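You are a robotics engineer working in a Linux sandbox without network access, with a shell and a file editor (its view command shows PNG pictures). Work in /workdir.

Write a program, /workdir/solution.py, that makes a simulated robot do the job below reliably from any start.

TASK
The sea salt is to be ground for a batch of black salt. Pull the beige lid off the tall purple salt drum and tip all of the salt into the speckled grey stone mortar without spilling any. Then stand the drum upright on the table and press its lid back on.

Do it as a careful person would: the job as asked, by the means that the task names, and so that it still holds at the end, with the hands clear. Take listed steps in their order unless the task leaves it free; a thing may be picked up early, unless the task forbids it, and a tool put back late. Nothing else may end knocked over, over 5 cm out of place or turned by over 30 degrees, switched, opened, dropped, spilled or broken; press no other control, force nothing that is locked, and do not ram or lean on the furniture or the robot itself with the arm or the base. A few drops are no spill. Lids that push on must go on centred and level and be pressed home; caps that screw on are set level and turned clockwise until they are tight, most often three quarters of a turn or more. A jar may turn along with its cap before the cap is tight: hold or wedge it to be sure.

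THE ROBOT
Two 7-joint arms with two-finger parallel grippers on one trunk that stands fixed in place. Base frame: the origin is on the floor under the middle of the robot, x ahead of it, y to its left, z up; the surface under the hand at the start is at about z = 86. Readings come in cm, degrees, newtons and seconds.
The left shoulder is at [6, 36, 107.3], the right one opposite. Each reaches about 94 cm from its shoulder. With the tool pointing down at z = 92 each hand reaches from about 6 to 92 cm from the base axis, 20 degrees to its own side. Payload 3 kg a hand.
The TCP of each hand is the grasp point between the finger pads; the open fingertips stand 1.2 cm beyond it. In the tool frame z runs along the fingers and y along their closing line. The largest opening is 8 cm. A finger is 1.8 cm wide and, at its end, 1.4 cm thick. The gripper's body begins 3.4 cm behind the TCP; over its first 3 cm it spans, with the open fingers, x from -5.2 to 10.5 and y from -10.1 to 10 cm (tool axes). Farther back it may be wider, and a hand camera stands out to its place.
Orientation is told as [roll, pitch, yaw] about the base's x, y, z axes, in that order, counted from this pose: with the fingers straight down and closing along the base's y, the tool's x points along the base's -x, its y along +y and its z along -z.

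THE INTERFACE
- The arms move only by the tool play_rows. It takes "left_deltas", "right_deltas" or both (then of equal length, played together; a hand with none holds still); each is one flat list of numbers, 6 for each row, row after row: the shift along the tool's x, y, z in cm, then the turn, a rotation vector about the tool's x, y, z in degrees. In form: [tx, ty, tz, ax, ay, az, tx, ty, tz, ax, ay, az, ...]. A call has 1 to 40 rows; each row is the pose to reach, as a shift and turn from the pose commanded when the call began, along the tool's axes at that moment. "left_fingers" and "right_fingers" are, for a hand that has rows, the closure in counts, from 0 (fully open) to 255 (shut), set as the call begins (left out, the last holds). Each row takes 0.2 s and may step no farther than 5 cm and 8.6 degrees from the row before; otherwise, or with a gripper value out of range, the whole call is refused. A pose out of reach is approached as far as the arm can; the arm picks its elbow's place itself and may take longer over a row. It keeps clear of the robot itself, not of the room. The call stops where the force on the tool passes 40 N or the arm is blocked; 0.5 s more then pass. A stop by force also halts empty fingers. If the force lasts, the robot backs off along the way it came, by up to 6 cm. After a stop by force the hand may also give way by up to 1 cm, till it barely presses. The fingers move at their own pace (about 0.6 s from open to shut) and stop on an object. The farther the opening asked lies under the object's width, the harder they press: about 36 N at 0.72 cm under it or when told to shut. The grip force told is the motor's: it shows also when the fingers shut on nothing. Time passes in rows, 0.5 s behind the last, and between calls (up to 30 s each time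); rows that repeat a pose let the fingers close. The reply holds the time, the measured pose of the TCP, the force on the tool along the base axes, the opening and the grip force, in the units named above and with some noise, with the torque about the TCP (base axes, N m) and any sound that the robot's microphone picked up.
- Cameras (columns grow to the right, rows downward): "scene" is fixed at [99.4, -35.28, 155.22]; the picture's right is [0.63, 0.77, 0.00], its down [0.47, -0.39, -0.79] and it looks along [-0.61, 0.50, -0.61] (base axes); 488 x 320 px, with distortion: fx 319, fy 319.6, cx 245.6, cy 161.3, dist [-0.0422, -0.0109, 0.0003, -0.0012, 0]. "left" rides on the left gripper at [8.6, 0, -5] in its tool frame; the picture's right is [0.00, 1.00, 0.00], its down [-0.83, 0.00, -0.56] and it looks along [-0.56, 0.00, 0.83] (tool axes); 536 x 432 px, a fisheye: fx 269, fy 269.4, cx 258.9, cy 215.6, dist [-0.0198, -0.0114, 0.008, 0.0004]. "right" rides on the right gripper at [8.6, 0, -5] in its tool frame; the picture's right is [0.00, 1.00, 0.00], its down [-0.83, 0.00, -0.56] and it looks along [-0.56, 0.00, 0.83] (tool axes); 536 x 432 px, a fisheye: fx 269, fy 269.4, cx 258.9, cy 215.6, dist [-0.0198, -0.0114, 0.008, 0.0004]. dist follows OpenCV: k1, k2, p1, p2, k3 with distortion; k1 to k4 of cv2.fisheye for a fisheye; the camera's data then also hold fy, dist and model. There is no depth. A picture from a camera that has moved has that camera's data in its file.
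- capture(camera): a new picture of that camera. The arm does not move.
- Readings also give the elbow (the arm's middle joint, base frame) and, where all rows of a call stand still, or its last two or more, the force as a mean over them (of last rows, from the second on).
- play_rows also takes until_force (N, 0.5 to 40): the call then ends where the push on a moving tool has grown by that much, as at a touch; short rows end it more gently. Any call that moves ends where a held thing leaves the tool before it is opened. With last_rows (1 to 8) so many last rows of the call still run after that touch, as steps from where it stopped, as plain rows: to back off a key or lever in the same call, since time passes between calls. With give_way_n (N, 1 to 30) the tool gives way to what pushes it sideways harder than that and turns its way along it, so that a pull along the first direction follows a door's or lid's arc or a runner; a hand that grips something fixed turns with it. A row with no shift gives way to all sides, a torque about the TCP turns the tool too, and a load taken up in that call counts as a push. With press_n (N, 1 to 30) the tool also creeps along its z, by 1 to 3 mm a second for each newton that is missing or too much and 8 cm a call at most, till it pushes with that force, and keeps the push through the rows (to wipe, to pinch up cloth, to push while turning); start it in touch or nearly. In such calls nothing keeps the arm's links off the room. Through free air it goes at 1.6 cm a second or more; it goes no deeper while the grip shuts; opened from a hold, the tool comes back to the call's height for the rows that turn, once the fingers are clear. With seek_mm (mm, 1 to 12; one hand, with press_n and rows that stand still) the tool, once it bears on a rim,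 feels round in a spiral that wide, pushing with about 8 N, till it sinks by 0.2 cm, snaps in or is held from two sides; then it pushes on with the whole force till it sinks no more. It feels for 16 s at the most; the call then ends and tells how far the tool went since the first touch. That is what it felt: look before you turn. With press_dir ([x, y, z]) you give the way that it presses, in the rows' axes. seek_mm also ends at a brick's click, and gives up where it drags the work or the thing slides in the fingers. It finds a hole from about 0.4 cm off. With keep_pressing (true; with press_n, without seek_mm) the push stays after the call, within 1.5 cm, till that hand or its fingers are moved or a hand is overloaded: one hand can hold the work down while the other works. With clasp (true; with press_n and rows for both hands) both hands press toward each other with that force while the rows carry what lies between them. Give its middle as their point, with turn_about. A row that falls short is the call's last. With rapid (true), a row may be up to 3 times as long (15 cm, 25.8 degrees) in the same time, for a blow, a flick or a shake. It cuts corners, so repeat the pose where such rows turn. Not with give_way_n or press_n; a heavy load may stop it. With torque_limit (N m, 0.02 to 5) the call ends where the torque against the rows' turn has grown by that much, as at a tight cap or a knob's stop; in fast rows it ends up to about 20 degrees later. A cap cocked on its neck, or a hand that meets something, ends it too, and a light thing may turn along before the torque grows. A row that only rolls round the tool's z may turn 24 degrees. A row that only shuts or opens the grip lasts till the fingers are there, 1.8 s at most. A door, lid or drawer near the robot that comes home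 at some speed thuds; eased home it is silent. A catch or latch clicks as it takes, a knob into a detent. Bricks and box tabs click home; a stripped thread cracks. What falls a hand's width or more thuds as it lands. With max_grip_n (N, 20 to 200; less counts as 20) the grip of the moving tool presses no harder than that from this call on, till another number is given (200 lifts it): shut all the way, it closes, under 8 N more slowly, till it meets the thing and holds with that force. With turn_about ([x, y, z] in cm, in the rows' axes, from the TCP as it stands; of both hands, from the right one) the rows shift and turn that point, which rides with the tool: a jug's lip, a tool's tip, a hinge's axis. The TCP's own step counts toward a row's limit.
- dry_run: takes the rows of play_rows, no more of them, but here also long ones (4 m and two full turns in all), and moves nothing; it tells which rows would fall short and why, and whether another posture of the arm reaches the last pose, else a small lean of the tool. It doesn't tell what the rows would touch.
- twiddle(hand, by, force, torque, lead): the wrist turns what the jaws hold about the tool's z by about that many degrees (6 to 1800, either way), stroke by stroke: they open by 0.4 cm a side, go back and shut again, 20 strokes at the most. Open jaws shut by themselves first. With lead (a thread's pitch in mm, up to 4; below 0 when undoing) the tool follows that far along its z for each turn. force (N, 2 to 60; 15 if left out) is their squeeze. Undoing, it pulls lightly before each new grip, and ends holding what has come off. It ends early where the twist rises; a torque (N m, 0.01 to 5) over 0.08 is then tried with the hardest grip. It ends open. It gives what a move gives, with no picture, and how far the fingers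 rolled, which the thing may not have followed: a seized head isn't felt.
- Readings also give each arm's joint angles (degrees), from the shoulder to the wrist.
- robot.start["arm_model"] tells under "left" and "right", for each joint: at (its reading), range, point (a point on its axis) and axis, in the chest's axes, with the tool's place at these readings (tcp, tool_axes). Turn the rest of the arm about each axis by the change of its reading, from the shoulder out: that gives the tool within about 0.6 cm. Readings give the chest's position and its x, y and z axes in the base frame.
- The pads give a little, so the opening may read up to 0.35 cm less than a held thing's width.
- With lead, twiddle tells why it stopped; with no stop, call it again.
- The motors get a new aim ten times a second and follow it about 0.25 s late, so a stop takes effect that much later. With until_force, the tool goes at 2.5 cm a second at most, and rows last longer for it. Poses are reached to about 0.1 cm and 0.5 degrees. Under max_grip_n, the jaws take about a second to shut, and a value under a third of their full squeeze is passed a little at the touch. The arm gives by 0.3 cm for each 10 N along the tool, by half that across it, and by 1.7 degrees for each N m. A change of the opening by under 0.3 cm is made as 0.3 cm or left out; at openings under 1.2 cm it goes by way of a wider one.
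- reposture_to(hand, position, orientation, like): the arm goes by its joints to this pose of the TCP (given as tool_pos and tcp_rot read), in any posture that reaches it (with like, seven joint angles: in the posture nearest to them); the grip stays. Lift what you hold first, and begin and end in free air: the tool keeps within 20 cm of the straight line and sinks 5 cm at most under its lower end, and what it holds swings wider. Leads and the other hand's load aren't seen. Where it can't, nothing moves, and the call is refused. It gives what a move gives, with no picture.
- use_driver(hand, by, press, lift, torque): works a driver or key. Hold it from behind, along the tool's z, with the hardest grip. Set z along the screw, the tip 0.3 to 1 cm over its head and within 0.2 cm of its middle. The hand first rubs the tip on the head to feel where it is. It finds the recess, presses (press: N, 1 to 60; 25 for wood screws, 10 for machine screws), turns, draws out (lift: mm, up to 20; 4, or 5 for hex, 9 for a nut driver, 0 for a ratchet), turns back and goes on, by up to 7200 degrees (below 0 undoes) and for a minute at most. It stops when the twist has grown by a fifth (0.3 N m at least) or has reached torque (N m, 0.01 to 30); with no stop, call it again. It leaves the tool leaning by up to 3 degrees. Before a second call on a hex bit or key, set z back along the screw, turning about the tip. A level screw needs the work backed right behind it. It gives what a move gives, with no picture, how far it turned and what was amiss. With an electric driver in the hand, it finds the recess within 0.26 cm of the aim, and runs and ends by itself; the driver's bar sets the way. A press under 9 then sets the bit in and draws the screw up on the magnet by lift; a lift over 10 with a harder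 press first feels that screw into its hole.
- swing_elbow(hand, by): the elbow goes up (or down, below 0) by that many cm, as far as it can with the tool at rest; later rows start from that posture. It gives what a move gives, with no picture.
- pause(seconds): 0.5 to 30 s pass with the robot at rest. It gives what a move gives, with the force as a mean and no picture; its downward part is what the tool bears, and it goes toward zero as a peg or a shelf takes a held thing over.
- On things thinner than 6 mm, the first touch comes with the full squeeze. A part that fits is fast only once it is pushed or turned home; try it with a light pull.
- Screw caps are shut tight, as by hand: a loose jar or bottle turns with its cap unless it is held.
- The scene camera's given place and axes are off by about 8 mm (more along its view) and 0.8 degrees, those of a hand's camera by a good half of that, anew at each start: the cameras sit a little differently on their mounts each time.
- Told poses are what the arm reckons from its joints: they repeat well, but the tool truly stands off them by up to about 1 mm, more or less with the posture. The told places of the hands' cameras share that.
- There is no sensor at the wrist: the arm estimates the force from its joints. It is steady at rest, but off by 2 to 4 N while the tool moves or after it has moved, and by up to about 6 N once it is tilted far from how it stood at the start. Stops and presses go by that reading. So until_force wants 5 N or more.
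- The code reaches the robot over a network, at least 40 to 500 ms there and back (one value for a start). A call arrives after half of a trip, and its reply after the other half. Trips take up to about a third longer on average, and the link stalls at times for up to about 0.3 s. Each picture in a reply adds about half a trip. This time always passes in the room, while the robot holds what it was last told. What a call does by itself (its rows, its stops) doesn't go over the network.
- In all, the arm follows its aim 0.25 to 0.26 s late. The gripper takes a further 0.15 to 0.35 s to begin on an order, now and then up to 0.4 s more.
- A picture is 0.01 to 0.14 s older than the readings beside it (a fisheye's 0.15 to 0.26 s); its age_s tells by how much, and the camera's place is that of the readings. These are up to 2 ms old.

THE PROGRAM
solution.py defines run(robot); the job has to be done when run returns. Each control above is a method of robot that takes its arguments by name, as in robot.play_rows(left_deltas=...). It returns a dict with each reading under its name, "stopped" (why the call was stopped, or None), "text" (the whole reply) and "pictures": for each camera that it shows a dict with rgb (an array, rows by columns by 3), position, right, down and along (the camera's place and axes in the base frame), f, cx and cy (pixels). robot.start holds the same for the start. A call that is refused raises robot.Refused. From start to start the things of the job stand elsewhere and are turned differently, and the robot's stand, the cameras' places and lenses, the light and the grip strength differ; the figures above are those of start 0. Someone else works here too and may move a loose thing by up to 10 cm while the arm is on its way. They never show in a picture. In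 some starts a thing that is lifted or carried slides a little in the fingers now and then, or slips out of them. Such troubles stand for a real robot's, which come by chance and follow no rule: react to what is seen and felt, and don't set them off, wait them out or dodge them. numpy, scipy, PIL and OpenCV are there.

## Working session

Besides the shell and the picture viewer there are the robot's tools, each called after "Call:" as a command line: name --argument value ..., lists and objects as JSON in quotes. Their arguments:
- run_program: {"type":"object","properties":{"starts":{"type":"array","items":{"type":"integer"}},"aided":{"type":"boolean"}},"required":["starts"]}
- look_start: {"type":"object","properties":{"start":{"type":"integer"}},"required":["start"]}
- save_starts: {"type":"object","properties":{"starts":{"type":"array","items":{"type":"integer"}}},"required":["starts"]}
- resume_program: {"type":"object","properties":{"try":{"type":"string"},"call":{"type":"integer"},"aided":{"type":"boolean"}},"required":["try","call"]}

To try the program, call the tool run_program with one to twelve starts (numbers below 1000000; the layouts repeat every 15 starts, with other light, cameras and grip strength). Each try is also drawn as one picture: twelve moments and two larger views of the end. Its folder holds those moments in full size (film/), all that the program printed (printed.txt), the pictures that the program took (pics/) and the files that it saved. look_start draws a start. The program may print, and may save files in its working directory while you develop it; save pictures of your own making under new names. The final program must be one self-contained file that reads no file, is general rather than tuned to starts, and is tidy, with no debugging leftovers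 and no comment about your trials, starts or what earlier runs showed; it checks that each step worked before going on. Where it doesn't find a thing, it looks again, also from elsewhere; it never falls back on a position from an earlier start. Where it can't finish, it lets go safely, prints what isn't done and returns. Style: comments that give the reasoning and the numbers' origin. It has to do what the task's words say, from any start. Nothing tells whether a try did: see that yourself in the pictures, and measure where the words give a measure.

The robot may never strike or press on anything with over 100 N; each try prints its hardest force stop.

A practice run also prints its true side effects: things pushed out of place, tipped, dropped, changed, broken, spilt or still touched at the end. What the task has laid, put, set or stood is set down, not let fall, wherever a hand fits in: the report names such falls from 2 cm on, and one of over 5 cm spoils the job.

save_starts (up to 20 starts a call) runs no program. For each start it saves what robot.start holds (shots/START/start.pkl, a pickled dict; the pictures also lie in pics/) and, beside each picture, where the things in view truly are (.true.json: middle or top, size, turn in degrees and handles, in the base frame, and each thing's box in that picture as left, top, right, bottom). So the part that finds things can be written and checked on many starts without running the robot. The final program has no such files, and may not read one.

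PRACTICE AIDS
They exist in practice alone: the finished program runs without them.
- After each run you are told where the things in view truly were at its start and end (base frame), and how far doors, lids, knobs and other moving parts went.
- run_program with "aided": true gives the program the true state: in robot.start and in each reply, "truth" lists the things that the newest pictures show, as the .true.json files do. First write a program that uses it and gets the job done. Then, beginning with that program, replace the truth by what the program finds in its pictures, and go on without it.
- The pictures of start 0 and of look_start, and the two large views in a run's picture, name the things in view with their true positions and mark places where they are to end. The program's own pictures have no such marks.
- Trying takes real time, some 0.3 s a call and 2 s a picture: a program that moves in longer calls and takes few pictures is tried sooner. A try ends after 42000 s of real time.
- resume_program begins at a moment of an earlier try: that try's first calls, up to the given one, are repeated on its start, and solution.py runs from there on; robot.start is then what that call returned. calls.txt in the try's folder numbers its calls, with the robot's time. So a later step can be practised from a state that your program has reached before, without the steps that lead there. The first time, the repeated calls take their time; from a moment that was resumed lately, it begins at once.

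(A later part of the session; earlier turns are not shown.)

Call:
run_program --starts '[1005,1006,1007,1008,1009,1010,1011,1012,1013,1014,1015,1016]'

```text
start 1005: the program ran to its end; ended at 226 s after 133 calls; force stops 0; side effects: none; picture: runs/027_start1005/film.png
truly, at the start (base frame, cm): salt drum middle [60.8, 11.5, 92.8], turned -99.0 degrees; mortar middle [57.4, 27.7, 90.5], turned -119.0 degrees; oak table top [71.2, -13.6, 86.0], turned -89.0 degrees; cauldron handle middle [75.5, -23.8, 99.3], turned to -0.0 degrees (shut 0.0, open 207.0); cauldron lid middle [79.6, -27.5, 104.0], turned -78.0 degrees; salt drum lid middle [60.8, 11.5, 99.6], turned -99.0 degrees; iron cauldron middle [79.6, -27.5, 94.3], turned -132.0 degrees
truly, at the end (base frame, cm): salt drum middle [52.0, -1.9, 92.8], turned -91.0 degrees; mortar middle [57.4, 27.7, 90.5], turned -119.0 degrees; oak table top [71.2, -13.6, 86.0], turned -89.0 degrees; salt drum lid middle [52.0, -1.9, 99.6], turned -95.0 degrees; cauldron handle middle [75.5, -23.8, 99.3], turned to -0.0 degrees (shut 0.0, open 207.0); cauldron lid middle [79.6, -27.5, 104.0], turned -78.0 degrees; iron cauldron middle [79.6, -27.5, 94.3], turned -132.0 degrees; tablespoon middle [80.3, -16.3, 86.9], turned -158.0 degrees; charcoal tub lid middle [94.2, -21.9, 94.3], turned -112.0 degrees; charcoal tub middle [94.2, -21.9, 90.2], turned -112.0 degrees
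truly, parts that move: cauldron handle turns from 0 (shut) to 207 (open) degrees: -0 at the start, -0 to -0 on the way, -0 at the end; grinder head turns from 0 (shut) to 360 (open) degrees: 0 at the start, 0 to 0 on the way, 0 at the end
The salt is in the mortar, and the drum stands shut.

start 1006: the program ran to its end; ended at 230 s after 128 calls; force stops 0; side effects: none; picture: runs/027_start1006/film.png
truly, at the start (base frame, cm): salt drum middle [69.3, 22.1, 92.8], turned 171.0 degrees; mortar middle [60.3, -0.4, 90.5], turned 174.0 degrees; oak table top [71.2, -8.6, 86.0], turned -89.0 degrees; salt drum lid middle [69.3, 22.1, 99.6], turned 171.0 degrees; cauldron handle middle [75.5, -18.8, 99.3], turned to -0.0 degrees (shut 0.0, open 207.0); cauldron lid middle [79.6, -22.5, 104.0], turned -78.0 degrees; iron cauldron middle [79.6, -22.5, 94.3], turned -132.0 degrees
truly, at the end (base frame, cm): salt drum middle [60.8, 25.0, 92.8], turned 170.0 degrees; mortar middle [60.3, -0.4, 90.5], turned 174.0 degrees; oak table top [71.2, -8.6, 86.0], turned -89.0 degrees; salt drum lid middle [60.8, 25.0, 99.6], turned 170.0 degrees; cauldron handle middle [75.5, -18.8, 99.3], turned to -0.0 degrees (shut 0.0, open 207.0); grinder head middle [96.5, 20.4, 97.6], turned to 0.0 degrees (shut 0.0, open 360.0); cauldron lid middle [79.6, -22.5, 104.0], turned -78.0 degrees; tablespoon middle [80.3, -11.3, 86.9], turned -158.0 degrees; pepper grinder middle [96.5, 20.4, 91.0], turned -102.0 degrees; grinder cap middle [95.3, 9.0, 86.5], turned -90.0 degrees; iron cauldron middle [79.6, -22.5, 94.3], turned -132.0 degrees; teaspoon middle [93.9, 33.8, 89.7], turned -106.0 degrees; glass ramekin middle [92.7, 30.2, 87.9], turned -90.0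 degrees; charcoal tub lid middle [94.2, -16.9, 94.3], turned -112.0 degrees; charcoal tub middle [94.2, -16.9, 90.2], turned -112.0 degrees
truly, parts that move: cauldron handle turns from 0 (shut) to 207 (open) degrees: -0 at the start, -0 to -0 on the way, -0 at the end; grinder head turns from 0 (shut) to 360 (open) degrees: 0 at the start, 0 to 0 on the way, 0 at the end
The salt is in the mortar, and the drum stands shut.

start 1007: the program ran to its end; ended at 206 s after 131 calls; force stops 0; side effects: none; picture: runs/027_start1007/film.png
truly, at the start (base frame, cm): salt drum middle [59.6, -4.2, 92.8], turned 75.0 degrees; mortar middle [71.7, 19.6, 90.5], turned 140.0 degrees; oak table top [71.2, -8.6, 86.0], turned -89.0 degrees; cauldron lid middle [79.6, -22.5, 104.0], turned -78.0 degrees; salt drum lid middle [59.6, -4.2, 99.6], turned 75.0 degrees; cauldron handle middle [75.5, -18.8, 99.3], turned to -0.0 degrees (shut 0.0, open 207.0); iron cauldron middle [79.6, -22.5, 94.3], turned -132.0 degrees
truly, at the end (base frame, cm): salt drum middle [52.0, -2.4, 92.8], turned 48.0 degrees; mortar middle [71.7, 19.6, 90.5], turned 141.0 degrees; oak table top [71.2, -8.6, 86.0], turned -89.0 degrees; salt drum lid middle [52.0, -2.4, 99.6], turned 47.0 degrees; cauldron handle middle [75.5, -18.8, 99.3], turned to -0.0 degrees (shut 0.0, open 207.0); cauldron lid middle [79.6, -22.5, 104.0], turned -78.0 degrees; iron cauldron middle [79.6, -22.5, 94.3], turned -132.0 degrees; tablespoon middle [80.3, -11.2, 86.9], turned -158.0 degrees; charcoal tub lid middle [94.2, -16.9, 94.3], turned -112.0 degrees; charcoal tub middle [94.2, -16.9, 90.2], turned -112.0 degrees
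truly, parts that move: cauldron handle turns from 0 (shut) to 207 (open) degrees: -0 at the start, -0 to -0 on the way, -0 at the end; grinder head turns from 0 (shut) to 360 (open) degrees: 0 at the start, 0 to 0 on the way, 0 at the end
The salt is in the mortar, and the drum stands shut.

start 1008: the program ran to its end; ended at 190 s after 126 calls; force stops 0; side effects: none; picture: runs/027_start1008/film.png
truly, at the start (base frame, cm): salt drum middle [71.8, 0.1, 92.8], turned 82.0 degrees; mortar middle [44.0, 6.3, 90.5], turned 0.0 degrees; oak table top [71.2, -8.6, 86.0], turned -89.0 degrees; cauldron lid middle [79.6, -22.5, 104.0], turned -78.0 degrees; cauldron handle middle [75.5, -18.8, 99.3], turned to -0.0 degrees (shut 0.0, open 207.0); salt drum lid middle [71.8, 0.1, 99.6], turned 82.0 degrees; iron cauldron middle [79.6, -22.5, 94.3], turned -132.0 degrees; tablespoon middle [80.3, -11.3, 86.9], turned -158.0 degrees
truly, at the end (base frame, cm): salt drum middle [63.9, 10.2, 92.8], turned 83.0 degrees; mortar middle [44.0, 6.3, 90.5], turned 0.0 degrees; oak table top [71.2, -8.6, 86.0], turned -89.0 degrees; salt drum lid middle [63.9, 10.2, 99.6], turned 76.0 degrees; cauldron handle middle [75.5, -18.8, 99.3], turned to -0.0 degrees (shut 0.0, open 207.0); cauldron lid middle [79.6, -22.5, 104.0], turned -78.0 degrees; iron cauldron middle [79.6, -22.5, 94.3], turned -132.0 degrees; tablespoon middle [80.3, -11.3, 86.9], turned -158.0 degrees; charcoal tub lid middle [94.2, -16.9, 94.3], turned -112.0 degrees; grinder head middle [96.5, 20.4, 97.6], turned to 0.0 degrees (shut 0.0, open 360.0); pepper grinder middle [96.5, 20.4, 91.0], turned -102.0 degrees; glass ramekin middle [92.7, 30.2, 87.9], turned -90.0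 degrees; charcoal tub middle [94.2, -16.9, 90.2], turned -112.0 degrees; teaspoon middle [93.9, 33.8, 89.7], turned -106.0 degrees; grinder cap middle [95.3, 9.0, 86.5], turned -90.0 degrees
truly, parts that move: cauldron handle turns from 0 (shut) to 207 (open) degrees: -0 at the start, -0 to -0 on the way, -0 at the end; grinder head turns from 0 (shut) to 360 (open) degrees: 0 at the start, 0 to 0 on the way, 0 at the end
The salt is in the mortar, and the drum stands shut.

start 1009: the program ran to its end; ended at 239 s after 135 calls; force stops 0; side effects: none; picture: runs/027_start1009/film.png
truly, at the start (base frame, cm): salt drum middle [95.1, 9.8, 92.8], turned 117.0 degrees; mortar middle [81.3, 34.8, 90.5], turned 42.0 degrees; oak table top [81.2, -8.6, 86.0], turned -89.0 degrees
truly, at the end (base frame, cm): salt drum middle [63.7, 10.3, 92.8], turned 142.0 degrees; mortar middle [81.3, 34.8, 90.5], turned 42.0 degrees; oak table top [81.2, -8.6, 86.0], turned -89.0 degrees; salt drum lid middle [63.7, 10.3, 99.6], turned 142.0 degrees; cauldron handle middle [85.5, -18.8, 99.3], turned to -0.0 degrees (shut 0.0, open 207.0); cauldron lid middle [89.6, -22.5, 104.0], turned -78.0 degrees; iron cauldron middle [89.6, -22.5, 94.3], turned -132.0 degrees; tablespoon middle [90.3, -11.3, 86.9], turned -158.0 degrees; charcoal tub lid middle [104.2, -16.9, 94.3], turned -112.0 degrees; charcoal tub middle [104.2, -16.9, 90.2], turned -112.0 degrees
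truly, parts that move: grinder head turns from 0 (shut) to 360 (open) degrees: 0 at the start, 0 to 0 on the way, 0 at the end; cauldron handle turns from 0 (shut) to 207 (open) degrees: -0 at the start, -0 to -0 on the way, -0 at the end
The salt is in the mortar, and the drum stands shut.

start 1010: the program ran to its end; ended at 230 s after 127 calls; force stops 0; side effects: none; picture: runs/027_start1010/film.png
truly, at the start (base frame, cm): salt drum middle [85.7, 4.4, 92.8], turned -87.0 degrees; mortar middle [60.3, 24.8, 90.5], turned -140.0 degrees; oak table top [76.2, -3.6, 86.0], turned -89.0 degrees; cauldron handle middle [80.5, -13.8, 99.3], turned to -0.0 degrees (shut 0.0, open 207.0); cauldron lid middle [84.6, -17.5, 104.0], turned -78.0 degrees
truly, at the end (base frame, cm): salt drum middle [55.0, -5.1, 92.8], turned -91.0 degrees; mortar middle [60.3, 24.8, 90.5], turned -139.0 degrees; oak table top [76.2, -3.6, 86.0], turned -89.0 degrees; salt drum lid middle [55.0, -5.1, 99.6], turned -90.0 degrees; cauldron handle middle [80.5, -13.8, 99.3], turned to -0.0 degrees (shut 0.0, open 207.0); cauldron lid middle [84.6, -17.5, 104.0], turned -78.0 degrees; iron cauldron middle [84.6, -17.5, 94.3], turned -132.0 degrees; tablespoon middle [85.3, -6.2, 86.9], turned -158.0 degrees; charcoal tub lid middle [99.2, -11.9, 94.3], turned -112.0 degrees
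truly, parts that move: cauldron handle turns from 0 (shut) to 207 (open) degrees: -0 at the start, -0 to -0 on the way, -0 at the end; grinder head turns from 0 (shut) to 360 (open) degrees: 0 at the start, 0 to 0 on the way, 0 at the end
The salt is in the mortar, and the drum stands shut.

start 1011: the program ran to its end; ended at 209 s after 134 calls; force stops 0; side effects: none; picture: runs/027_start1011/film.png
truly, at the start (base frame, cm): salt drum middle [69.2, -3.6, 92.8], turned 112.0 degrees; mortar middle [69.5, 18.7, 90.5], turned -121.0 degrees; oak table top [76.2, -8.6, 86.0], turned -89.0 degrees; salt drum lid middle [69.2, -3.6, 99.6], turned 112.0 degrees; cauldron lid middle [84.6, -22.5, 104.0], turned -78.0 degrees; cauldron handle middle [80.5, -18.8, 99.3], turned to -0.0 degrees (shut 0.0, open 207.0)
truly, at the end (base frame, cm): salt drum middle [55.1, -7.9, 92.8], turned 138.0 degrees; mortar middle [69.5, 18.7, 90.5], turned -121.0 degrees; oak table top [76.2, -8.6, 86.0], turned -89.0 degrees; salt drum lid middle [55.1, -7.9, 99.6], turned 138.0 degrees; cauldron handle middle [80.5, -18.8, 99.3], turned to -0.0 degrees (shut 0.0, open 207.0); cauldron lid middle [84.6, -22.5, 104.0], turned -78.0 degrees; iron cauldron middle [84.6, -22.5, 94.3], turned -132.0 degrees; tablespoon middle [85.3, -11.3, 86.9], turned -158.0 degrees; charcoal tub lid middle [99.2, -16.9, 94.3], turned -112.0 degrees; charcoal tub middle [99.2, -16.9, 90.2], turned -112.0 degrees
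truly, parts that move: cauldron handle turns from 0 (shut) to 207 (open) degrees: -0 at the start, -0 to -0 on the way, -0 at the end; grinder head turns from 0 (shut) to 360 (open) degrees: 0 at the start, 0 to 0 on the way, 0 at the end
The salt is in the mortar, and the drum stands shut.

start 1012: the program ran to its end; ended at 227 s after 132 calls; force stops 0; side effects: none; picture: runs/027_start1012/film.png
truly, at the start (base frame, cm): salt drum middle [86.5, 9.7, 92.8], turned 159.0 degrees; mortar middle [69.0, 9.8, 90.5], turned 179.0 degrees; oak table top [76.2, -8.6, 86.0], turned -89.0 degrees; cauldron handle middle [80.5, -18.8, 99.3], turned to -0.0 degrees (shut 0.0, open 207.0); cauldron lid middle [84.6, -22.5, 104.0], turned -78.0 degrees
truly, at the end (base frame, cm): salt drum middle [51.5, 10.7, 92.8], turned -161.0 degrees; mortar middle [69.0, 9.8, 90.5], turned 179.0 degrees; oak table top [76.2, -8.6, 86.0], turned -89.0 degrees; salt drum lid middle [51.5, 10.7, 99.6], turned -171.0 degrees; cauldron handle middle [80.5, -18.8, 99.3], turned to -0.0 degrees (shut 0.0, open 207.0); cauldron lid middle [84.6, -22.5, 104.0], turned -78.0 degrees; iron cauldron middle [84.6, -22.5, 94.3], turned -132.0 degrees; tablespoon middle [85.3, -11.2, 86.9], turned -158.0 degrees
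truly, parts that move: cauldron handle turns from 0 (shut) to 207 (open) degrees: -0 at the start, -0 to -0 on the way, -0 at the end; grinder head turns from 0 (shut) to 360 (open) degrees: 0 at the start, 0 to 0 on the way, 0 at the end
The salt is in the mortar, and the drum stands shut.

start 1013: the program ran to its end; ended at 207 s after 127 calls; force stops 0; side effects: none; picture: runs/027_start1013/film.png
truly, at the start (base frame, cm): salt drum middle [72.9, 6.7, 92.8], turned 61.0 degrees; mortar middle [56.4, 22.9, 90.5], turned -94.0 degrees; oak table top [81.2, -3.6, 86.0], turned -89.0 degrees; salt drum lid middle [72.9, 6.7, 99.6], turned 61.0 degrees
truly, at the end (base frame, cm): salt drum middle [61.0, -17.1, 92.8], turned 61.0 degrees; mortar middle [56.4, 22.9, 90.5], turned -94.0 degrees; oak table top [81.2, -3.6, 86.0], turned -89.0 degrees; salt drum lid middle [61.0, -17.1, 99.6], turned 61.0 degrees; cauldron lid middle [89.6, -17.5, 104.0], turned -78.0 degrees; cauldron handle middle [85.5, -13.8, 99.3], turned to -0.0 degrees (shut 0.0, open 207.0); iron cauldron middle [89.6, -17.5, 94.3], turned -132.0 degrees; tablespoon middle [90.3, -6.2, 86.9], turned -158.0 degrees; black salt jar lid middle [73.7, -63.8, 94.2], turned -100.0 degrees; black salt jar middle [73.7, -63.8, 90.2], turned -100.0 degrees
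truly, parts that move: grinder head turns from 0 (shut) to 360 (open) degrees: 0 at the start, 0 to 0 on the way, 0 at the end; cauldron handle turns from 0 (shut) to 207 (open) degrees: -0 at the start, -0 to -0 on the way, -0 at the end
The salt is in the mortar, and the drum stands shut.

start 1014: the program ran to its end; ended at 157 s after 98 calls; force stops 0; side effects: none; picture: runs/027_start1014/film.png
truly, at the start (base frame, cm): salt drum middle [66.7, 11.0, 92.8], turned -172.0 degrees; mortar middle [78.3, 39.2, 90.5], turned -33.0 degrees; oak table top [81.2, -8.6, 86.0], turned -89.0 degrees; salt drum lid middle [66.7, 11.0, 99.6], turned -172.0 degrees; cauldron handle middle [85.5, -18.8, 99.3], turned to -0.0 degrees (shut 0.0, open 207.0)
truly, at the end (base frame, cm): salt drum middle [66.7, 11.3, 92.8], turned -172.0 degrees; mortar middle [78.3, 39.2, 90.5], turned -33.0 degrees; oak table top [81.2, -8.6, 86.0], turned -89.0 degrees; salt drum lid middle [66.7, 11.3, 99.6], turned -172.0 degrees; cauldron handle middle [85.5, -18.8, 99.3], turned to -0.0 degrees (shut 0.0, open 207.0); cauldron lid middle [89.6, -22.5, 104.0], turned -78.0 degrees; iron cauldron middle [89.6, -22.5, 94.3], turned -132.0 degrees; tablespoon middle [90.3, -11.3, 86.9], turned -158.0 degrees; charcoal tub lid middle [104.2, -16.9, 94.3], turned -112.0 degrees; grinder head middle [106.5, 20.4, 97.6], turned to 0.0 degrees (shut 0.0, open 360.0); charcoal tub middle [104.2, -16.9, 90.2], turned -112.0 degrees; glass ramekin middle [102.7, 30.2, 87.9], turned -90.0 degrees; teaspoon middle [103.9, 33.8, 89.7], turned -106.0 degrees; pepper grinder middle [106.5, 20.4, 91.0], turned -102.0 degrees
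truly, parts that move: cauldron handle turns from 0 (shut) to 207 (open) degrees: -0 at the start, -0 to -0 on the way, -0 at the end; grinder head turns from 0 (shut) to 360 (open) degrees: 0 at the start, 0 to 0 on the way, 0 at the end
The salt is in the mortar, and the drum stands shut.

start 1015: the program ran to its end; ended at 202 s after 132 calls; force stops 0; side effects: none; picture: runs/027_start1015/film.png
truly, at the start (base frame, cm): salt drum middle [62.9, -10.5, 92.8], turned 31.0 degrees; mortar middle [71.7, 17.7, 90.5], turned -41.0 degrees; oak table top [76.2, -8.6, 86.0], turned -89.0 degrees; salt drum lid middle [62.9, -10.5, 99.6], turned 31.0 degrees; cauldron handle middle [80.5, -18.8, 99.3], turned to -0.0 degrees (shut 0.0, open 207.0); cauldron lid middle [84.6, -22.5, 104.0], turned -78.0 degrees; iron cauldron middle [84.6, -22.5, 94.3], turned -132.0 degrees; tablespoon middle [85.3, -11.3, 86.9], turned -158.0 degrees
truly, at the end (base frame, cm): salt drum middle [54.7, -1.7, 92.8], turned -1.0 degrees; mortar middle [71.7, 17.7, 90.5], turned -41.0 degrees; oak table top [76.2, -8.6, 86.0], turned -89.0 degrees; salt drum lid middle [54.7, -1.7, 99.6], turned 7.0 degrees; cauldron handle middle [80.5, -18.8, 99.3], turned to -0.0 degrees (shut 0.0, open 207.0); cauldron lid middle [84.6, -22.5, 104.0], turned -78.0 degrees; iron cauldron middle [84.6, -22.5, 94.3], turned -132.0 degrees; tablespoon middle [85.3, -11.3, 86.9], turned -158.0 degrees; charcoal tub lid middle [99.2, -16.9, 94.3], turned -112.0 degrees; charcoal tub middle [99.2, -16.9, 90.2], turned -112.0 degrees
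truly, parts that move: cauldron handle turns from 0 (shut) to 207 (open) degrees: -0 at the start, -0 to -0 on the way, -0 at the end; grinder head turns from 0 (shut) to 360 (open) degrees: 0 at the start, 0 to 0 on the way, 0 at the end
The salt is in the mortar, and the drum stands shut.

start 1016: the program ran to its end; ended at 222 s after 132 calls; force stops 0; side effects: none; picture: runs/027_start1016/film.png
truly, at the start (base frame, cm): salt drum middle [86.9, 17.1, 92.8], turned 12.0 degrees; mortar middle [59.2, 23.5, 90.5], turned 48.0 degrees; oak table top [71.2, -8.6, 86.0], turned -89.0 degrees; cauldron handle middle [75.5, -18.8, 99.3], turned to -0.0 degrees (shut 0.0, open 207.0)
truly, at the end (base frame, cm): salt drum middle [48.7, -2.0, 92.8], turned 63.0 degrees; mortar middle [59.2, 23.5, 90.5], turned 48.0 degrees; oak table top [71.2, -8.6, 86.0], turned -89.0 degrees; salt drum lid middle [48.7, -2.0, 99.6], turned 63.0 degrees; cauldron handle middle [75.5, -18.8, 99.3], turned to -0.0 degrees (shut 0.0, open 207.0); cauldron lid middle [79.6, -22.5, 104.0], turned -78.0 degrees; iron cauldron middle [79.6, -22.5, 94.3], turned -132.0 degrees; tablespoon middle [80.3, -11.2, 86.9], turned -158.0 degrees; charcoal tub lid middle [94.2, -16.9, 94.3], turned -112.0 degrees
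truly, parts that move: cauldron handle turns from 0 (shut) to 207 (open) degrees: -0 at the start, -0 to -0 on the way, -0 at the end; grinder head turns from 0 (shut) to 360 (open) degrees: 0 at the start, 0 to 0 on the way, 0 at the end
The salt is in the mortar, and the drum stands shut.
```

```bash
cd /workdir && ls runs/027_start1007/pics | tr '\n' ' '; ls runs/027_start1007/film; cat > c38.py <<'E'
import sys,glob,cv2,numpy as np,json
A=[];B=[]
for run in sorted(glob.glob(f'runs/{sys.argv[1]}_start*')):
    R=sorted(glob.glob(run+'/pics/*_right.png'))
    peek=cv2.imread(R[-3]);end=cv2.imread(R[-1])
    a=cv2.resize((255*(peek[20:260,140:380]/255.)**.7).astype(np.uint8),(260,260),interpolation=cv2.INTER_CUBIC);cv2.putText(a,run.split('start')[1],(4,18),0,.6,(255,255,255),2);A.append(a)
    cv2.putText(end,run.split('start')[1],(4,22),0,.7,(255,255,255),2);B.append(end[:360,20:516])
g=lambda L,n:np.vstack([np.hstack(L[i:i+n]) for i in range(0,len(L),n)])
cv2.imwrite('v.png',g(A,6));cv2.imwrite('v2.png',g(B,4))
E
python3 c38.py 027
```

```text
000_left.json 000_left.png 000_right.json 000_right.png 000_scene.json 000_scene.png 004_right.json 004_right.png 010_left.json 010_left.png 018_left.json 018_left.png 023_right.json 023_right.png 035_left.json 035_left.png 037_right.json 037_right.png 041_left.json 041_left.png 047_left.json 047_left.png 049_right.json 049_right.png 054_left.json 054_left.png 056_right.json 056_right.png 061_left.json 061_left.png 063_right.json 063_right.png 072_left.json 072_left.png 074_right.json 074_right.png 078_left.json 078_left.png 093_right.json 093_right.png 098_left.json 098_left.png 102_left.json 102_left.png 105_left.json 105_left.png 114_left.json 114_left.png 119_left.json 119_left.png 126_right.json 126_right.png 129_right.json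 129_right.png 132_right.json 132_right.png 154_left.json 154_left.png 156_right.json 156_right.png 00_0s.png
01_12s.png
02_32s.png
03_49s.png
04_62s.png
05_82s.png
06_98s.png
07_118s.png
08_141s.png
09_164s.png
10_194s.png
11_206s.png
```

View /workdir/v.png

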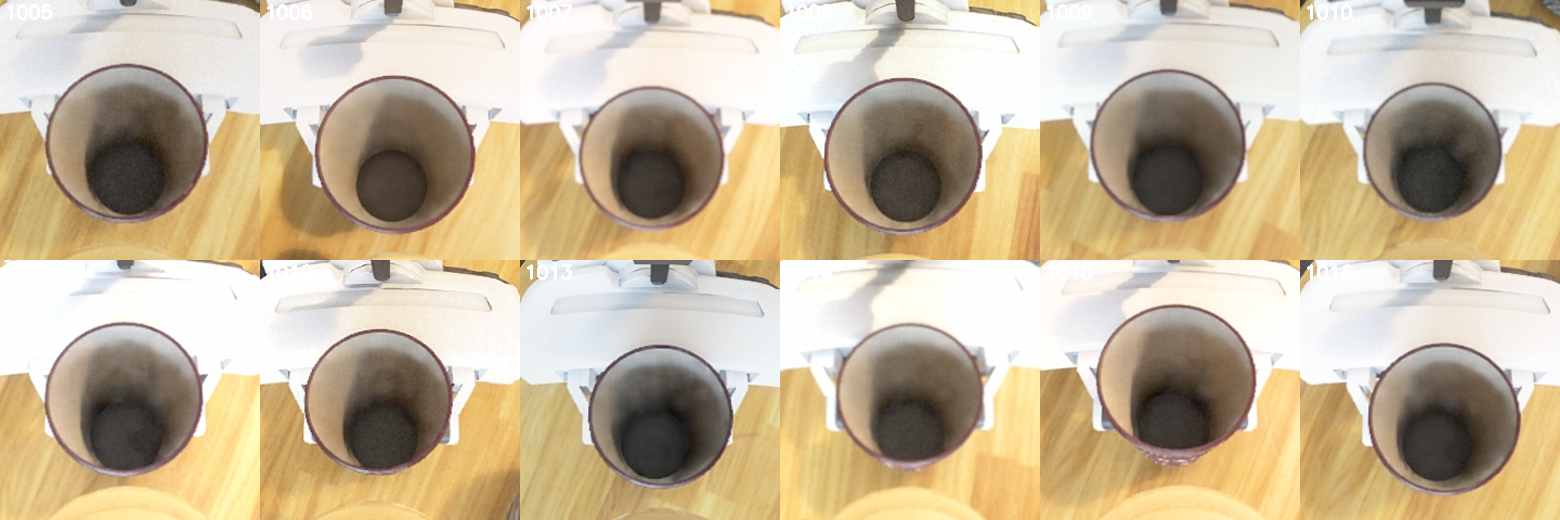

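View /workdir/v2.png

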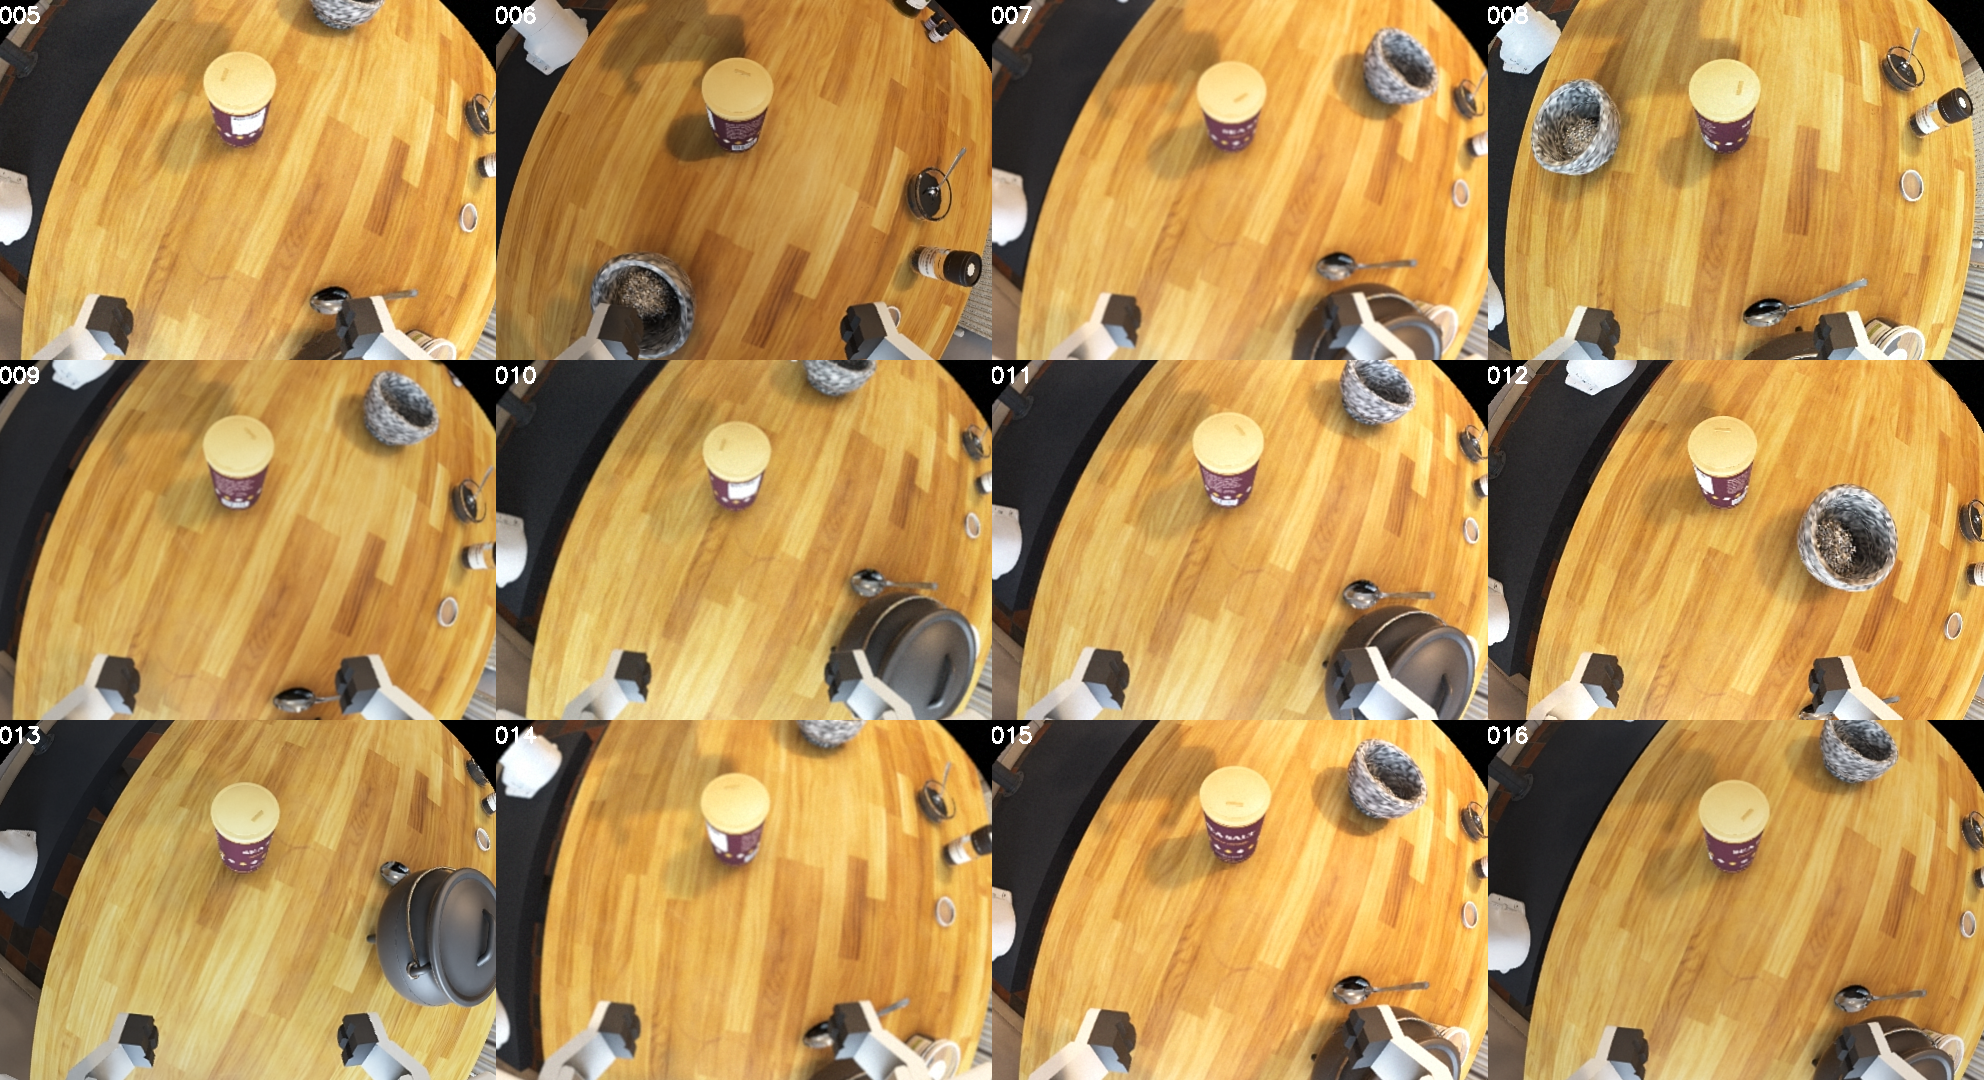

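Call:
run_program --starts '[1017,1018,1019,20411,33372,47113,58204,61995,72346,83507,94118,105229]'

```text
start 1017: the program ran to its end; ended at 220 s after 128 calls; force stops 0; side effects: none; picture: runs/028_start1017/film.png
truly, at the start (base frame, cm): salt drum middle [83.7, 2.4, 92.8], turned 72.0 degrees; mortar middle [52.2, 12.7, 90.5], turned 120.0 degrees; oak table top [71.2, -13.6, 86.0], turned -89.0 degrees; salt drum lid middle [83.7, 2.4, 99.6], turned 72.0 degrees
truly, at the end (base frame, cm): salt drum middle [63.1, 25.2, 92.8], turned 78.0 degrees; mortar middle [52.2, 12.7, 90.5], turned 120.0 degrees; oak table top [71.2, -13.6, 86.0], turned -89.0 degrees; salt drum lid middle [63.1, 25.2, 99.6], turned 78.0 degrees; grinder head middle [96.5, 15.4, 97.6], turned to 0.0 degrees (shut 0.0, open 360.0); cauldron handle middle [75.5, -23.8, 99.3], turned to -0.0 degrees (shut 0.0, open 207.0); teaspoon middle [93.9, 28.8, 89.7], turned -106.0 degrees; glass ramekin middle [92.7, 25.2, 87.9], turned -90.0 degrees; pepper grinder middle [96.5, 15.4, 91.0], turned -102.0 degrees; tablespoon middle [80.3, -16.2, 86.9], turned -158.0 degrees; cauldron lid middle [79.6, -27.5, 104.0], turned -78.0 degrees; olive oil cap middle [80.5, 68.4, 112.9], turned 30.0 degrees; grinder cap middle [95.3, 4.0, 86.5], turned -90.0 degrees; olive oil bottle middle [80.5, 68.4, 99.8], turned 30.0 degrees; iron cauldron middle [79.6, -27.5, 94.3], turned -132.0 degrees; clove oil cap middle [88.9, 63.4, 91.4], turned -70.0 degrees
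truly, parts that move: cauldron handle turns from 0 (shut) to 207 (open) degrees: -0 at the start, -0 to -0 on the way, -0 at the end; grinder head turns from 0 (shut) to 360 (open) degrees: 0 at the start, 0 to 0 on the way, 0 at the end
The salt is in the mortar, and the drum stands shut.

start 1018: the program ran to its end; ended at 259 s after 128 calls; force stops 0; side effects: none; picture: runs/028_start1018/film.png
truly, at the start (base frame, cm): salt drum middle [88.4, 15.8, 92.8], turned 157.0 degrees; mortar middle [61.0, 21.0, 90.5], turned 77.0 degrees; oak table top [76.2, -8.6, 86.0], turned -89.0 degrees; cauldron handle middle [80.5, -18.8, 99.3], turned to -0.0 degrees (shut 0.0, open 207.0); cauldron lid middle [84.6, -22.5, 104.0], turned -78.0 degrees; iron cauldron middle [84.6, -22.5, 94.3], turned -132.0 degrees; tablespoon middle [85.3, -11.2, 86.9], turned -158.0 degrees
truly, at the end (base frame, cm): salt drum middle [45.9, 28.1, 92.8], turned 106.0 degrees; mortar middle [61.0, 21.0, 90.5], turned 77.0 degrees; oak table top [76.2, -8.6, 86.0], turned -89.0 degrees; salt drum lid middle [45.9, 28.1, 99.6], turned 106.0 degrees
truly, parts that move: cauldron handle turns from 0 (shut) to 207 (open) degrees: -0 at the start, -0 to -0 on the way, -0 at the end; grinder head turns from 0 (shut) to 360 (open) degrees: 0 at the start, 0 to 0 on the way, 0 at the end
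The salt is in the mortar, and the drum stands shut.

start 1019: the program ran to its end; ended at 209 s after 130 calls; force stops 0; side effects: none; picture: runs/028_start1019/film.png
truly, at the start (base frame, cm): salt drum middle [63.4, -1.3, 92.8], turned -29.0 degrees; mortar middle [67.1, 33.6, 90.5], turned -28.0 degrees; oak table top [76.2, -8.6, 86.0], turned -89.0 degrees; salt drum lid middle [63.4, -1.3, 99.6], turned -29.0 degrees; cauldron handle middle [80.5, -18.8, 99.3], turned to -0.0 degrees (shut 0.0, open 207.0); cauldron lid middle [84.6, -22.5, 104.0], turned -78.0 degrees
truly, at the end (base frame, cm): salt drum middle [57.9, 1.1, 92.8], turned -28.0 degrees; mortar middle [67.1, 33.6, 90.5], turned -28.0 degrees; oak table top [76.2, -8.6, 86.0], turned -89.0 degrees; salt drum lid middle [57.9, 1.1, 99.6], turned -29.0 degrees; cauldron handle middle [80.5, -18.8, 99.3], turned to -0.0 degrees (shut 0.0, open 207.0); cauldron lid middle [84.6, -22.5, 104.0], turned -78.0 degrees; iron cauldron middle [84.6, -22.5, 94.3], turned -132.0 degrees; tablespoon middle [85.3, -11.3, 86.9], turned -158.0 degrees; charcoal tub lid middle [99.2, -16.9, 94.3], turned -112.0 degrees; charcoal tub middle [99.2, -16.9, 90.2], turned -112.0 degrees
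truly, parts that move: cauldron handle turns from 0 (shut) to 207 (open) degrees: -0 at the start, -0 to -0 on the way, -0 at the end; grinder head turns from 0 (shut) to 360 (open) degrees: 0 at the start, 0 to 0 on the way, 0 at the end
The salt is in the mortar, and the drum stands shut.

start 20411: the program ran to its end; ended at 245 s after 147 calls; force stops 0; side effects: none; picture: runs/028_start20411/film.png
truly, at the start (base frame, cm): salt drum middle [86.9, 17.1, 92.8], turned 12.0 degrees; mortar middle [59.2, 23.5, 90.5], turned 48.0 degrees; oak table top [71.2, -8.6, 86.0], turned -89.0 degrees; cauldron handle middle [75.5, -18.8, 99.3], turned to -0.0 degrees (shut 0.0, open 207.0); cauldron lid middle [79.6, -22.5, 104.0], turned -78.0 degrees; iron cauldron middle [79.6, -22.5, 94.3], turned -132.0 degrees
truly, at the end (base frame, cm): salt drum middle [48.9, -1.7, 92.8], turned 63.0 degrees; mortar middle [59.2, 23.5, 90.5], turned 48.0 degrees; oak table top [71.2, -8.6, 86.0], turned -89.0 degrees; salt drum lid middle [48.9, -1.7, 99.6], turned 63.0 degrees; cauldron handle middle [75.5, -18.8, 99.3], turned to -0.0 degrees (shut 0.0, open 207.0); cauldron lid middle [79.6, -22.5, 104.0], turned -78.0 degrees; iron cauldron middle [79.6, -22.5, 94.3], turned -132.0 degrees; tablespoon middle [80.3, -11.3, 86.9], turned -158.0 degrees; charcoal tub lid middle [94.2, -16.9, 94.3], turned -112.0 degrees
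truly, parts that move: cauldron handle turns from 0 (shut) to 207 (open) degrees: -0 at the start, -0 to -0 on the way, -0 at the end; grinder head turns from 0 (shut) to 360 (open) degrees: 0 at the start, 0 to 0 on the way, 0 at the end
Trouble: reposture_to was refused: it found no way there; nothing moved.
The salt is in the mortar, and the drum stands shut.

start 33372: the program ran to its end; ended at 216 s after 133 calls; force stops 0; side effects: none; picture: runs/028_start33372/film.png
truly, at the start (base frame, cm): salt drum middle [83.7, 2.4, 92.8], turned 72.0 degrees; mortar middle [52.2, 12.7, 90.5], turned 120.0 degrees; oak table top [71.2, -13.6, 86.0], turned -89.0 degrees; cauldron handle middle [75.5, -23.8, 99.3], turned to -0.0 degrees (shut 0.0, open 207.0); cauldron lid middle [79.6, -27.5, 104.0], turned -78.0 degrees; iron cauldron middle [79.6, -27.5, 94.3], turned -132.0 degrees; salt drum lid middle [83.7, 2.4, 99.6], turned 72.0 degrees
truly, at the end (base frame, cm): salt drum middle [63.9, 25.1, 92.8], turned 72.0 degrees; mortar middle [52.2, 12.7, 90.5], turned 120.0 degrees; oak table top [71.2, -13.6, 86.0], turned -89.0 degrees; salt drum lid middle [63.9, 25.1, 99.6], turned 72.0 degrees; grinder head middle [96.5, 15.4, 97.6], turned to 0.0 degrees (shut 0.0, open 360.0); cauldron handle middle [75.5, -23.8, 99.3], turned to -0.0 degrees (shut 0.0, open 207.0); teaspoon middle [93.9, 28.8, 89.7], turned -106.0 degrees; glass ramekin middle [92.7, 25.2, 87.9], turned -90.0 degrees; pepper grinder middle [96.5, 15.4, 91.0], turned -102.0 degrees; tablespoon middle [80.3, -16.3, 86.9], turned -158.0 degrees; cauldron lid middle [79.6, -27.5, 104.0], turned -78.0 degrees; olive oil cap middle [80.6, 68.3, 112.9],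 turned 30.0 degrees; grinder cap middle [95.3, 4.0, 86.5], turned -90.0 degrees; olive oil bottle middle [80.6, 68.3, 99.8], turned 30.0 degrees; iron cauldron middle [79.6, -27.5, 94.3], turned -132.0 degrees; clove oil cap middle [88.9, 63.4, 91.4], turned -70.0 degrees
truly, parts that move: cauldron handle turns from 0 (shut) to 207 (open) degrees: -0 at the start, -0 to -0 on the way, -0 at the end; grinder head turns from 0 (shut) to 360 (open) degrees: 0 at the start, 0 to 0 on the way, 0 at the end
The salt is in the mortar, and the drum stands shut.

start 47113: the program ran to its end; ended at 210 s after 123 calls; force stops 0; side effects: none; picture: runs/028_start47113/film.png
truly, at the start (base frame, cm): salt drum middle [88.4, 15.8, 92.8], turned 157.0 degrees; mortar middle [61.0, 21.0, 90.5], turned 77.0 degrees; oak table top [76.2, -8.6, 86.0], turned -89.0 degrees; cauldron handle middle [80.5, -18.8, 99.3], turned to -0.0 degrees (shut 0.0, open 207.0); cauldron lid middle [84.6, -22.5, 104.0], turned -78.0 degrees; salt drum lid middle [88.4, 15.8, 99.6], turned 157.0 degrees; iron cauldron middle [84.6, -22.5, 94.3], turned -132.0 degrees
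truly, at the end (base frame, cm): salt drum middle [51.7, -4.9, 92.8], turned 132.0 degrees; mortar middle [61.0, 21.0, 90.5], turned 77.0 degrees; oak table top [76.2, -8.6, 86.0], turned -89.0 degrees; salt drum lid middle [51.7, -4.9, 99.6], turned 132.0 degrees; cauldron handle middle [80.5, -18.8, 99.3], turned to -0.0 degrees (shut 0.0, open 207.0); cauldron lid middle [84.6, -22.5, 104.0], turned -78.0 degrees; iron cauldron middle [84.6, -22.5, 94.3], turned -132.0 degrees; tablespoon middle [85.3, -11.3, 86.9], turned -158.0 degrees
truly, parts that move: cauldron handle turns from 0 (shut) to 207 (open) degrees: -0 at the start, -0 to -0 on the way, -0 at the end; grinder head turns from 0 (shut) to 360 (open) degrees: 0 at the start, 0 to 0 on the way, 0 at the end
The salt is in the mortar, and the drum stands shut.

start 58204: the program ran to its end; ended at 227 s after 136 calls; force stops 0; side effects: none; picture: runs/028_start58204/film.png
truly, at the start (base frame, cm): salt drum middle [95.1, 9.8, 92.8], turned 117.0 degrees; mortar middle [81.3, 34.8, 90.5], turned 42.0 degrees; oak table top [81.2, -8.6, 86.0], turned -89.0 degrees
truly, at the end (base frame, cm): salt drum middle [63.6, 10.4, 92.8], turned 142.0 degrees; mortar middle [81.3, 34.8, 90.5], turned 42.0 degrees; oak table top [81.2, -8.6, 86.0], turned -89.0 degrees; salt drum lid middle [63.6, 10.4, 99.6], turned 141.0 degrees; cauldron handle middle [85.5, -18.8, 99.3], turned to -0.0 degrees (shut 0.0, open 207.0); cauldron lid middle [89.6, -22.5, 104.0], turned -78.0 degrees; iron cauldron middle [89.6, -22.5, 94.3], turned -132.0 degrees; tablespoon middle [90.3, -11.3, 86.9], turned -158.0 degrees; charcoal tub lid middle [104.2, -16.9, 94.3], turned -112.0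 degrees; charcoal tub middle [104.2, -16.9, 90.2], turned -112.0 degrees
truly, parts that move: grinder head turns from 0 (shut) to 360 (open) degrees: 0 at the start, 0 to 0 on the way, 0 at the end; cauldron handle turns from 0 (shut) to 207 (open) degrees: -0 at the start, -0 to -0 on the way, -0 at the end
The salt is in the mortar, and the drum stands shut.

start 61995: the program ran to its end; ended at 269 s after 134 calls; force stops 0; side effects: none; picture: runs/028_start61995/film.png
truly, at the start (base frame, cm): salt drum middle [60.8, 11.5, 92.8], turned -99.0 degrees; mortar middle [57.4, 27.7, 90.5], turned -119.0 degrees; oak table top [71.2, -13.6, 86.0], turned -89.0 degrees; salt drum lid middle [60.8, 11.5, 99.6], turned -99.0 degrees; cauldron handle middle [75.5, -23.8, 99.3], turned to -0.0 degrees (shut 0.0, open 207.0); cauldron lid middle [79.6, -27.5, 104.0], turned -78.0 degrees; iron cauldron middle [79.6, -27.5, 94.3], turned -132.0 degrees
truly, at the end (base frame, cm): salt drum middle [52.1, -2.0, 92.8], turned -98.0 degrees; mortar middle [57.4, 27.7, 90.5], turned -119.0 degrees; oak table top [71.2, -13.6, 86.0], turned -89.0 degrees; salt drum lid middle [52.1, -2.0, 99.6], turned -98.0 degrees; cauldron handle middle [75.5, -23.8, 99.3], turned to -0.0 degrees (shut 0.0, open 207.0); cauldron lid middle [79.6, -27.5, 104.0], turned -78.0 degrees; iron cauldron middle [79.6, -27.5, 94.3], turned -132.0 degrees; tablespoon middle [80.3, -16.3, 86.9], turned -158.0 degrees; charcoal tub lid middle [94.2, -21.9, 94.3], turned -112.0 degrees; charcoal tub middle [94.2, -21.9, 90.2], turned -112.0 degrees
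truly, parts that move: cauldron handle turns from 0 (shut) to 207 (open) degrees: -0 at the start, -0 to -0 on the way, -0 at the end; grinder head turns from 0 (shut) to 360 (open) degrees: 0 at the start, 0 to 0 on the way, 0 at the end
The salt is in the mortar, and the drum stands shut.

start 72346: the program ran to its end; ended at 213 s after 128 calls; force stops 0; side effects: none; picture: runs/028_start72346/film.png
truly, at the start (base frame, cm): salt drum middle [69.3, 22.1, 92.8], turned 171.0 degrees; mortar middle [60.3, -0.4, 90.5], turned 174.0 degrees; oak table top [71.2, -8.6, 86.0], turned -89.0 degrees; salt drum lid middle [69.3, 22.1, 99.6], turned 171.0 degrees; cauldron handle middle [75.5, -18.8, 99.3], turned to -0.0 degrees (shut 0.0, open 207.0); cauldron lid middle [79.6, -22.5, 104.0], turned -78.0 degrees
truly, at the end (base frame, cm): salt drum middle [60.9, 25.1, 92.8], turned 170.0 degrees; mortar middle [60.3, -0.4, 90.5], turned 174.0 degrees; oak table top [71.2, -8.6, 86.0], turned -89.0 degrees; salt drum lid middle [60.9, 25.1, 99.6], turned 170.0 degrees; cauldron handle middle [75.5, -18.8, 99.3], turned to -0.0 degrees (shut 0.0, open 207.0); grinder head middle [96.5, 20.4, 97.6], turned to 0.0 degrees (shut 0.0, open 360.0); cauldron lid middle [79.6, -22.5, 104.0], turned -78.0 degrees; tablespoon middle [80.3, -11.2, 86.9], turned -158.0 degrees; pepper grinder middle [96.5, 20.4, 91.0], turned -102.0 degrees; grinder cap middle [95.3, 9.0, 86.5], turned -90.0 degrees; iron cauldron middle [79.6, -22.5, 94.3], turned -132.0 degrees; teaspoon middle [93.9, 33.8, 89.7], turned -106.0 degrees; glass ramekin middle [92.7, 30.2, 87.9], turned -90.0 degrees; charcoal tub lid middle [94.2, -16.9, 94.3], turned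 -112.0 degrees; charcoal tub middle [94.2, -16.9, 90.2], turned -112.0 degrees
truly, parts that move: cauldron handle turns from 0 (shut) to 207 (open) degrees: -0 at the start, -0 to -0 on the way, -0 at the end; grinder head turns from 0 (shut) to 360 (open) degrees: 0 at the start, 0 to 0 on the way, 0 at the end
The salt is in the mortar, and the drum stands shut.

start 83507: the program ran to its end; ended at 215 s after 130 calls; force stops 0; side effects: none; picture: runs/028_start83507/film.png
truly, at the start (base frame, cm): salt drum middle [59.6, -4.2, 92.8], turned 75.0 degrees; mortar middle [71.7, 19.6, 90.5], turned 140.0 degrees; oak table top [71.2, -8.6, 86.0], turned -89.0 degrees; salt drum lid middle [59.6, -4.2, 99.6], turned 75.0 degrees; cauldron handle middle [75.5, -18.8, 99.3], turned to -0.0 degrees (shut 0.0, open 207.0); cauldron lid middle [79.6, -22.5, 104.0], turned -78.0 degrees; iron cauldron middle [79.6, -22.5, 94.3], turned -132.0 degrees
truly, at the end (base frame, cm): salt drum middle [55.0, 0.7, 92.8], turned 75.0 degrees; mortar middle [71.7, 19.6, 90.5], turned 140.0 degrees; oak table top [71.2, -8.6, 86.0], turned -89.0 degrees; salt drum lid middle [55.0, 0.7, 99.6], turned 75.0 degrees; cauldron handle middle [75.5, -18.8, 99.3], turned to -0.0 degrees (shut 0.0, open 207.0); cauldron lid middle [79.6, -22.5, 104.0], turned -78.0 degrees; iron cauldron middle [79.6, -22.5, 94.3], turned -132.0 degrees; tablespoon middle [80.3, -11.3, 86.9], turned -158.0 degrees; charcoal tub lid middle [94.2, -16.9, 94.3], turned -112.0 degrees; charcoal tub middle [94.2, -16.9, 90.2], turned -112.0 degrees
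truly, parts that move: cauldron handle turns from 0 (shut) to 207 (open) degrees: -0 at the start, -0 to -0 on the way, -0 at the end; grinder head turns from 0 (shut) to 360 (open) degrees: 0 at the start, 0 to 0 on the way, 0 at the end
The salt is in the mortar, and the drum stands shut.

start 94118: the program ran to its end; ended at 210 s after 126 calls; force stops 0; side effects: none; picture: runs/028_start94118/film.png
truly, at the start (base frame, cm): salt drum middle [72.9, 6.7, 92.8], turned 61.0 degrees; mortar middle [56.4, 22.9, 90.5], turned -94.0 degrees; oak table top [81.2, -3.6, 86.0], turned -89.0 degrees
truly, at the end (base frame, cm): salt drum middle [59.9, -17.1, 92.8], turned 59.0 degrees; mortar middle [56.4, 22.9, 90.5], turned -94.0 degrees; oak table top [81.2, -3.6, 86.0], turned -89.0 degrees; salt drum lid middle [59.9, -17.1, 99.6], turned 54.0 degrees; cauldron lid middle [89.6, -17.5, 104.0], turned -78.0 degrees; cauldron handle middle [85.5, -13.8, 99.3], turned to -0.0 degrees (shut 0.0, open 207.0); iron cauldron middle [89.6, -17.5, 94.3], turned -132.0 degrees; tablespoon middle [90.3, -6.2, 86.9], turned -158.0 degrees; black salt jar lid middle [73.7, -63.8, 94.2], turned -100.0 degrees; black salt jar middle [73.7, -63.8, 90.2], turned -100.0 degrees
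truly, parts that move: grinder head turns from 0 (shut) to 360 (open) degrees: 0 at the start, 0 to 0 on the way, 0 at the end; cauldron handle turns from 0 (shut) to 207 (open) degrees: -0 at the start, -0 to -0 on the way, -0 at the end
The salt is in the mortar, and the drum stands shut.

start 105229: the program ran to its end; ended at 234 s after 136 calls; force stops 0; side effects: none; picture: runs/028_start105229/film.png
truly, at the start (base frame, cm): salt drum middle [95.1, 9.8, 92.8], turned 117.0 degrees; mortar middle [81.3, 34.8, 90.5], turned 42.0 degrees; oak table top [81.2, -8.6, 86.0], turned -89.0 degrees; cauldron handle middle [85.5, -18.8, 99.3], turned to -0.0 degrees (shut 0.0, open 207.0); cauldron lid middle [89.6, -22.5, 104.0], turned -78.0 degrees
truly, at the end (base frame, cm): salt drum middle [60.9, 16.3, 92.8], turned 141.0 degrees; mortar middle [81.3, 34.8, 90.5], turned 42.0 degrees; oak table top [81.2, -8.6, 86.0], turned -89.0 degrees; salt drum lid middle [60.9, 16.3, 99.6], turned 142.0 degrees; cauldron handle middle [85.5, -18.8, 99.3], turned to -0.0 degrees (shut 0.0, open 207.0); cauldron lid middle [89.6, -22.5, 104.0], turned -78.0 degrees; tablespoon middle [90.3, -11.3, 86.9], turned -158.0 degrees; iron cauldron middle [89.6, -22.5, 94.3], turned -132.0 degrees; charcoal tub lid middle [104.2, -16.9, 94.3], turned -112.0 degrees
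truly, parts that move: cauldron handle turns from 0 (shut) to 207 (open) degrees: -0 at the start, -0 to -0 on the way, -0 at the end; grinder head turns from 0 (shut) to 360 (open) degrees: 0 at the start, 0 to 0 on the way, 0 at the end
The salt is in the mortar, and the drum stands shut.
```

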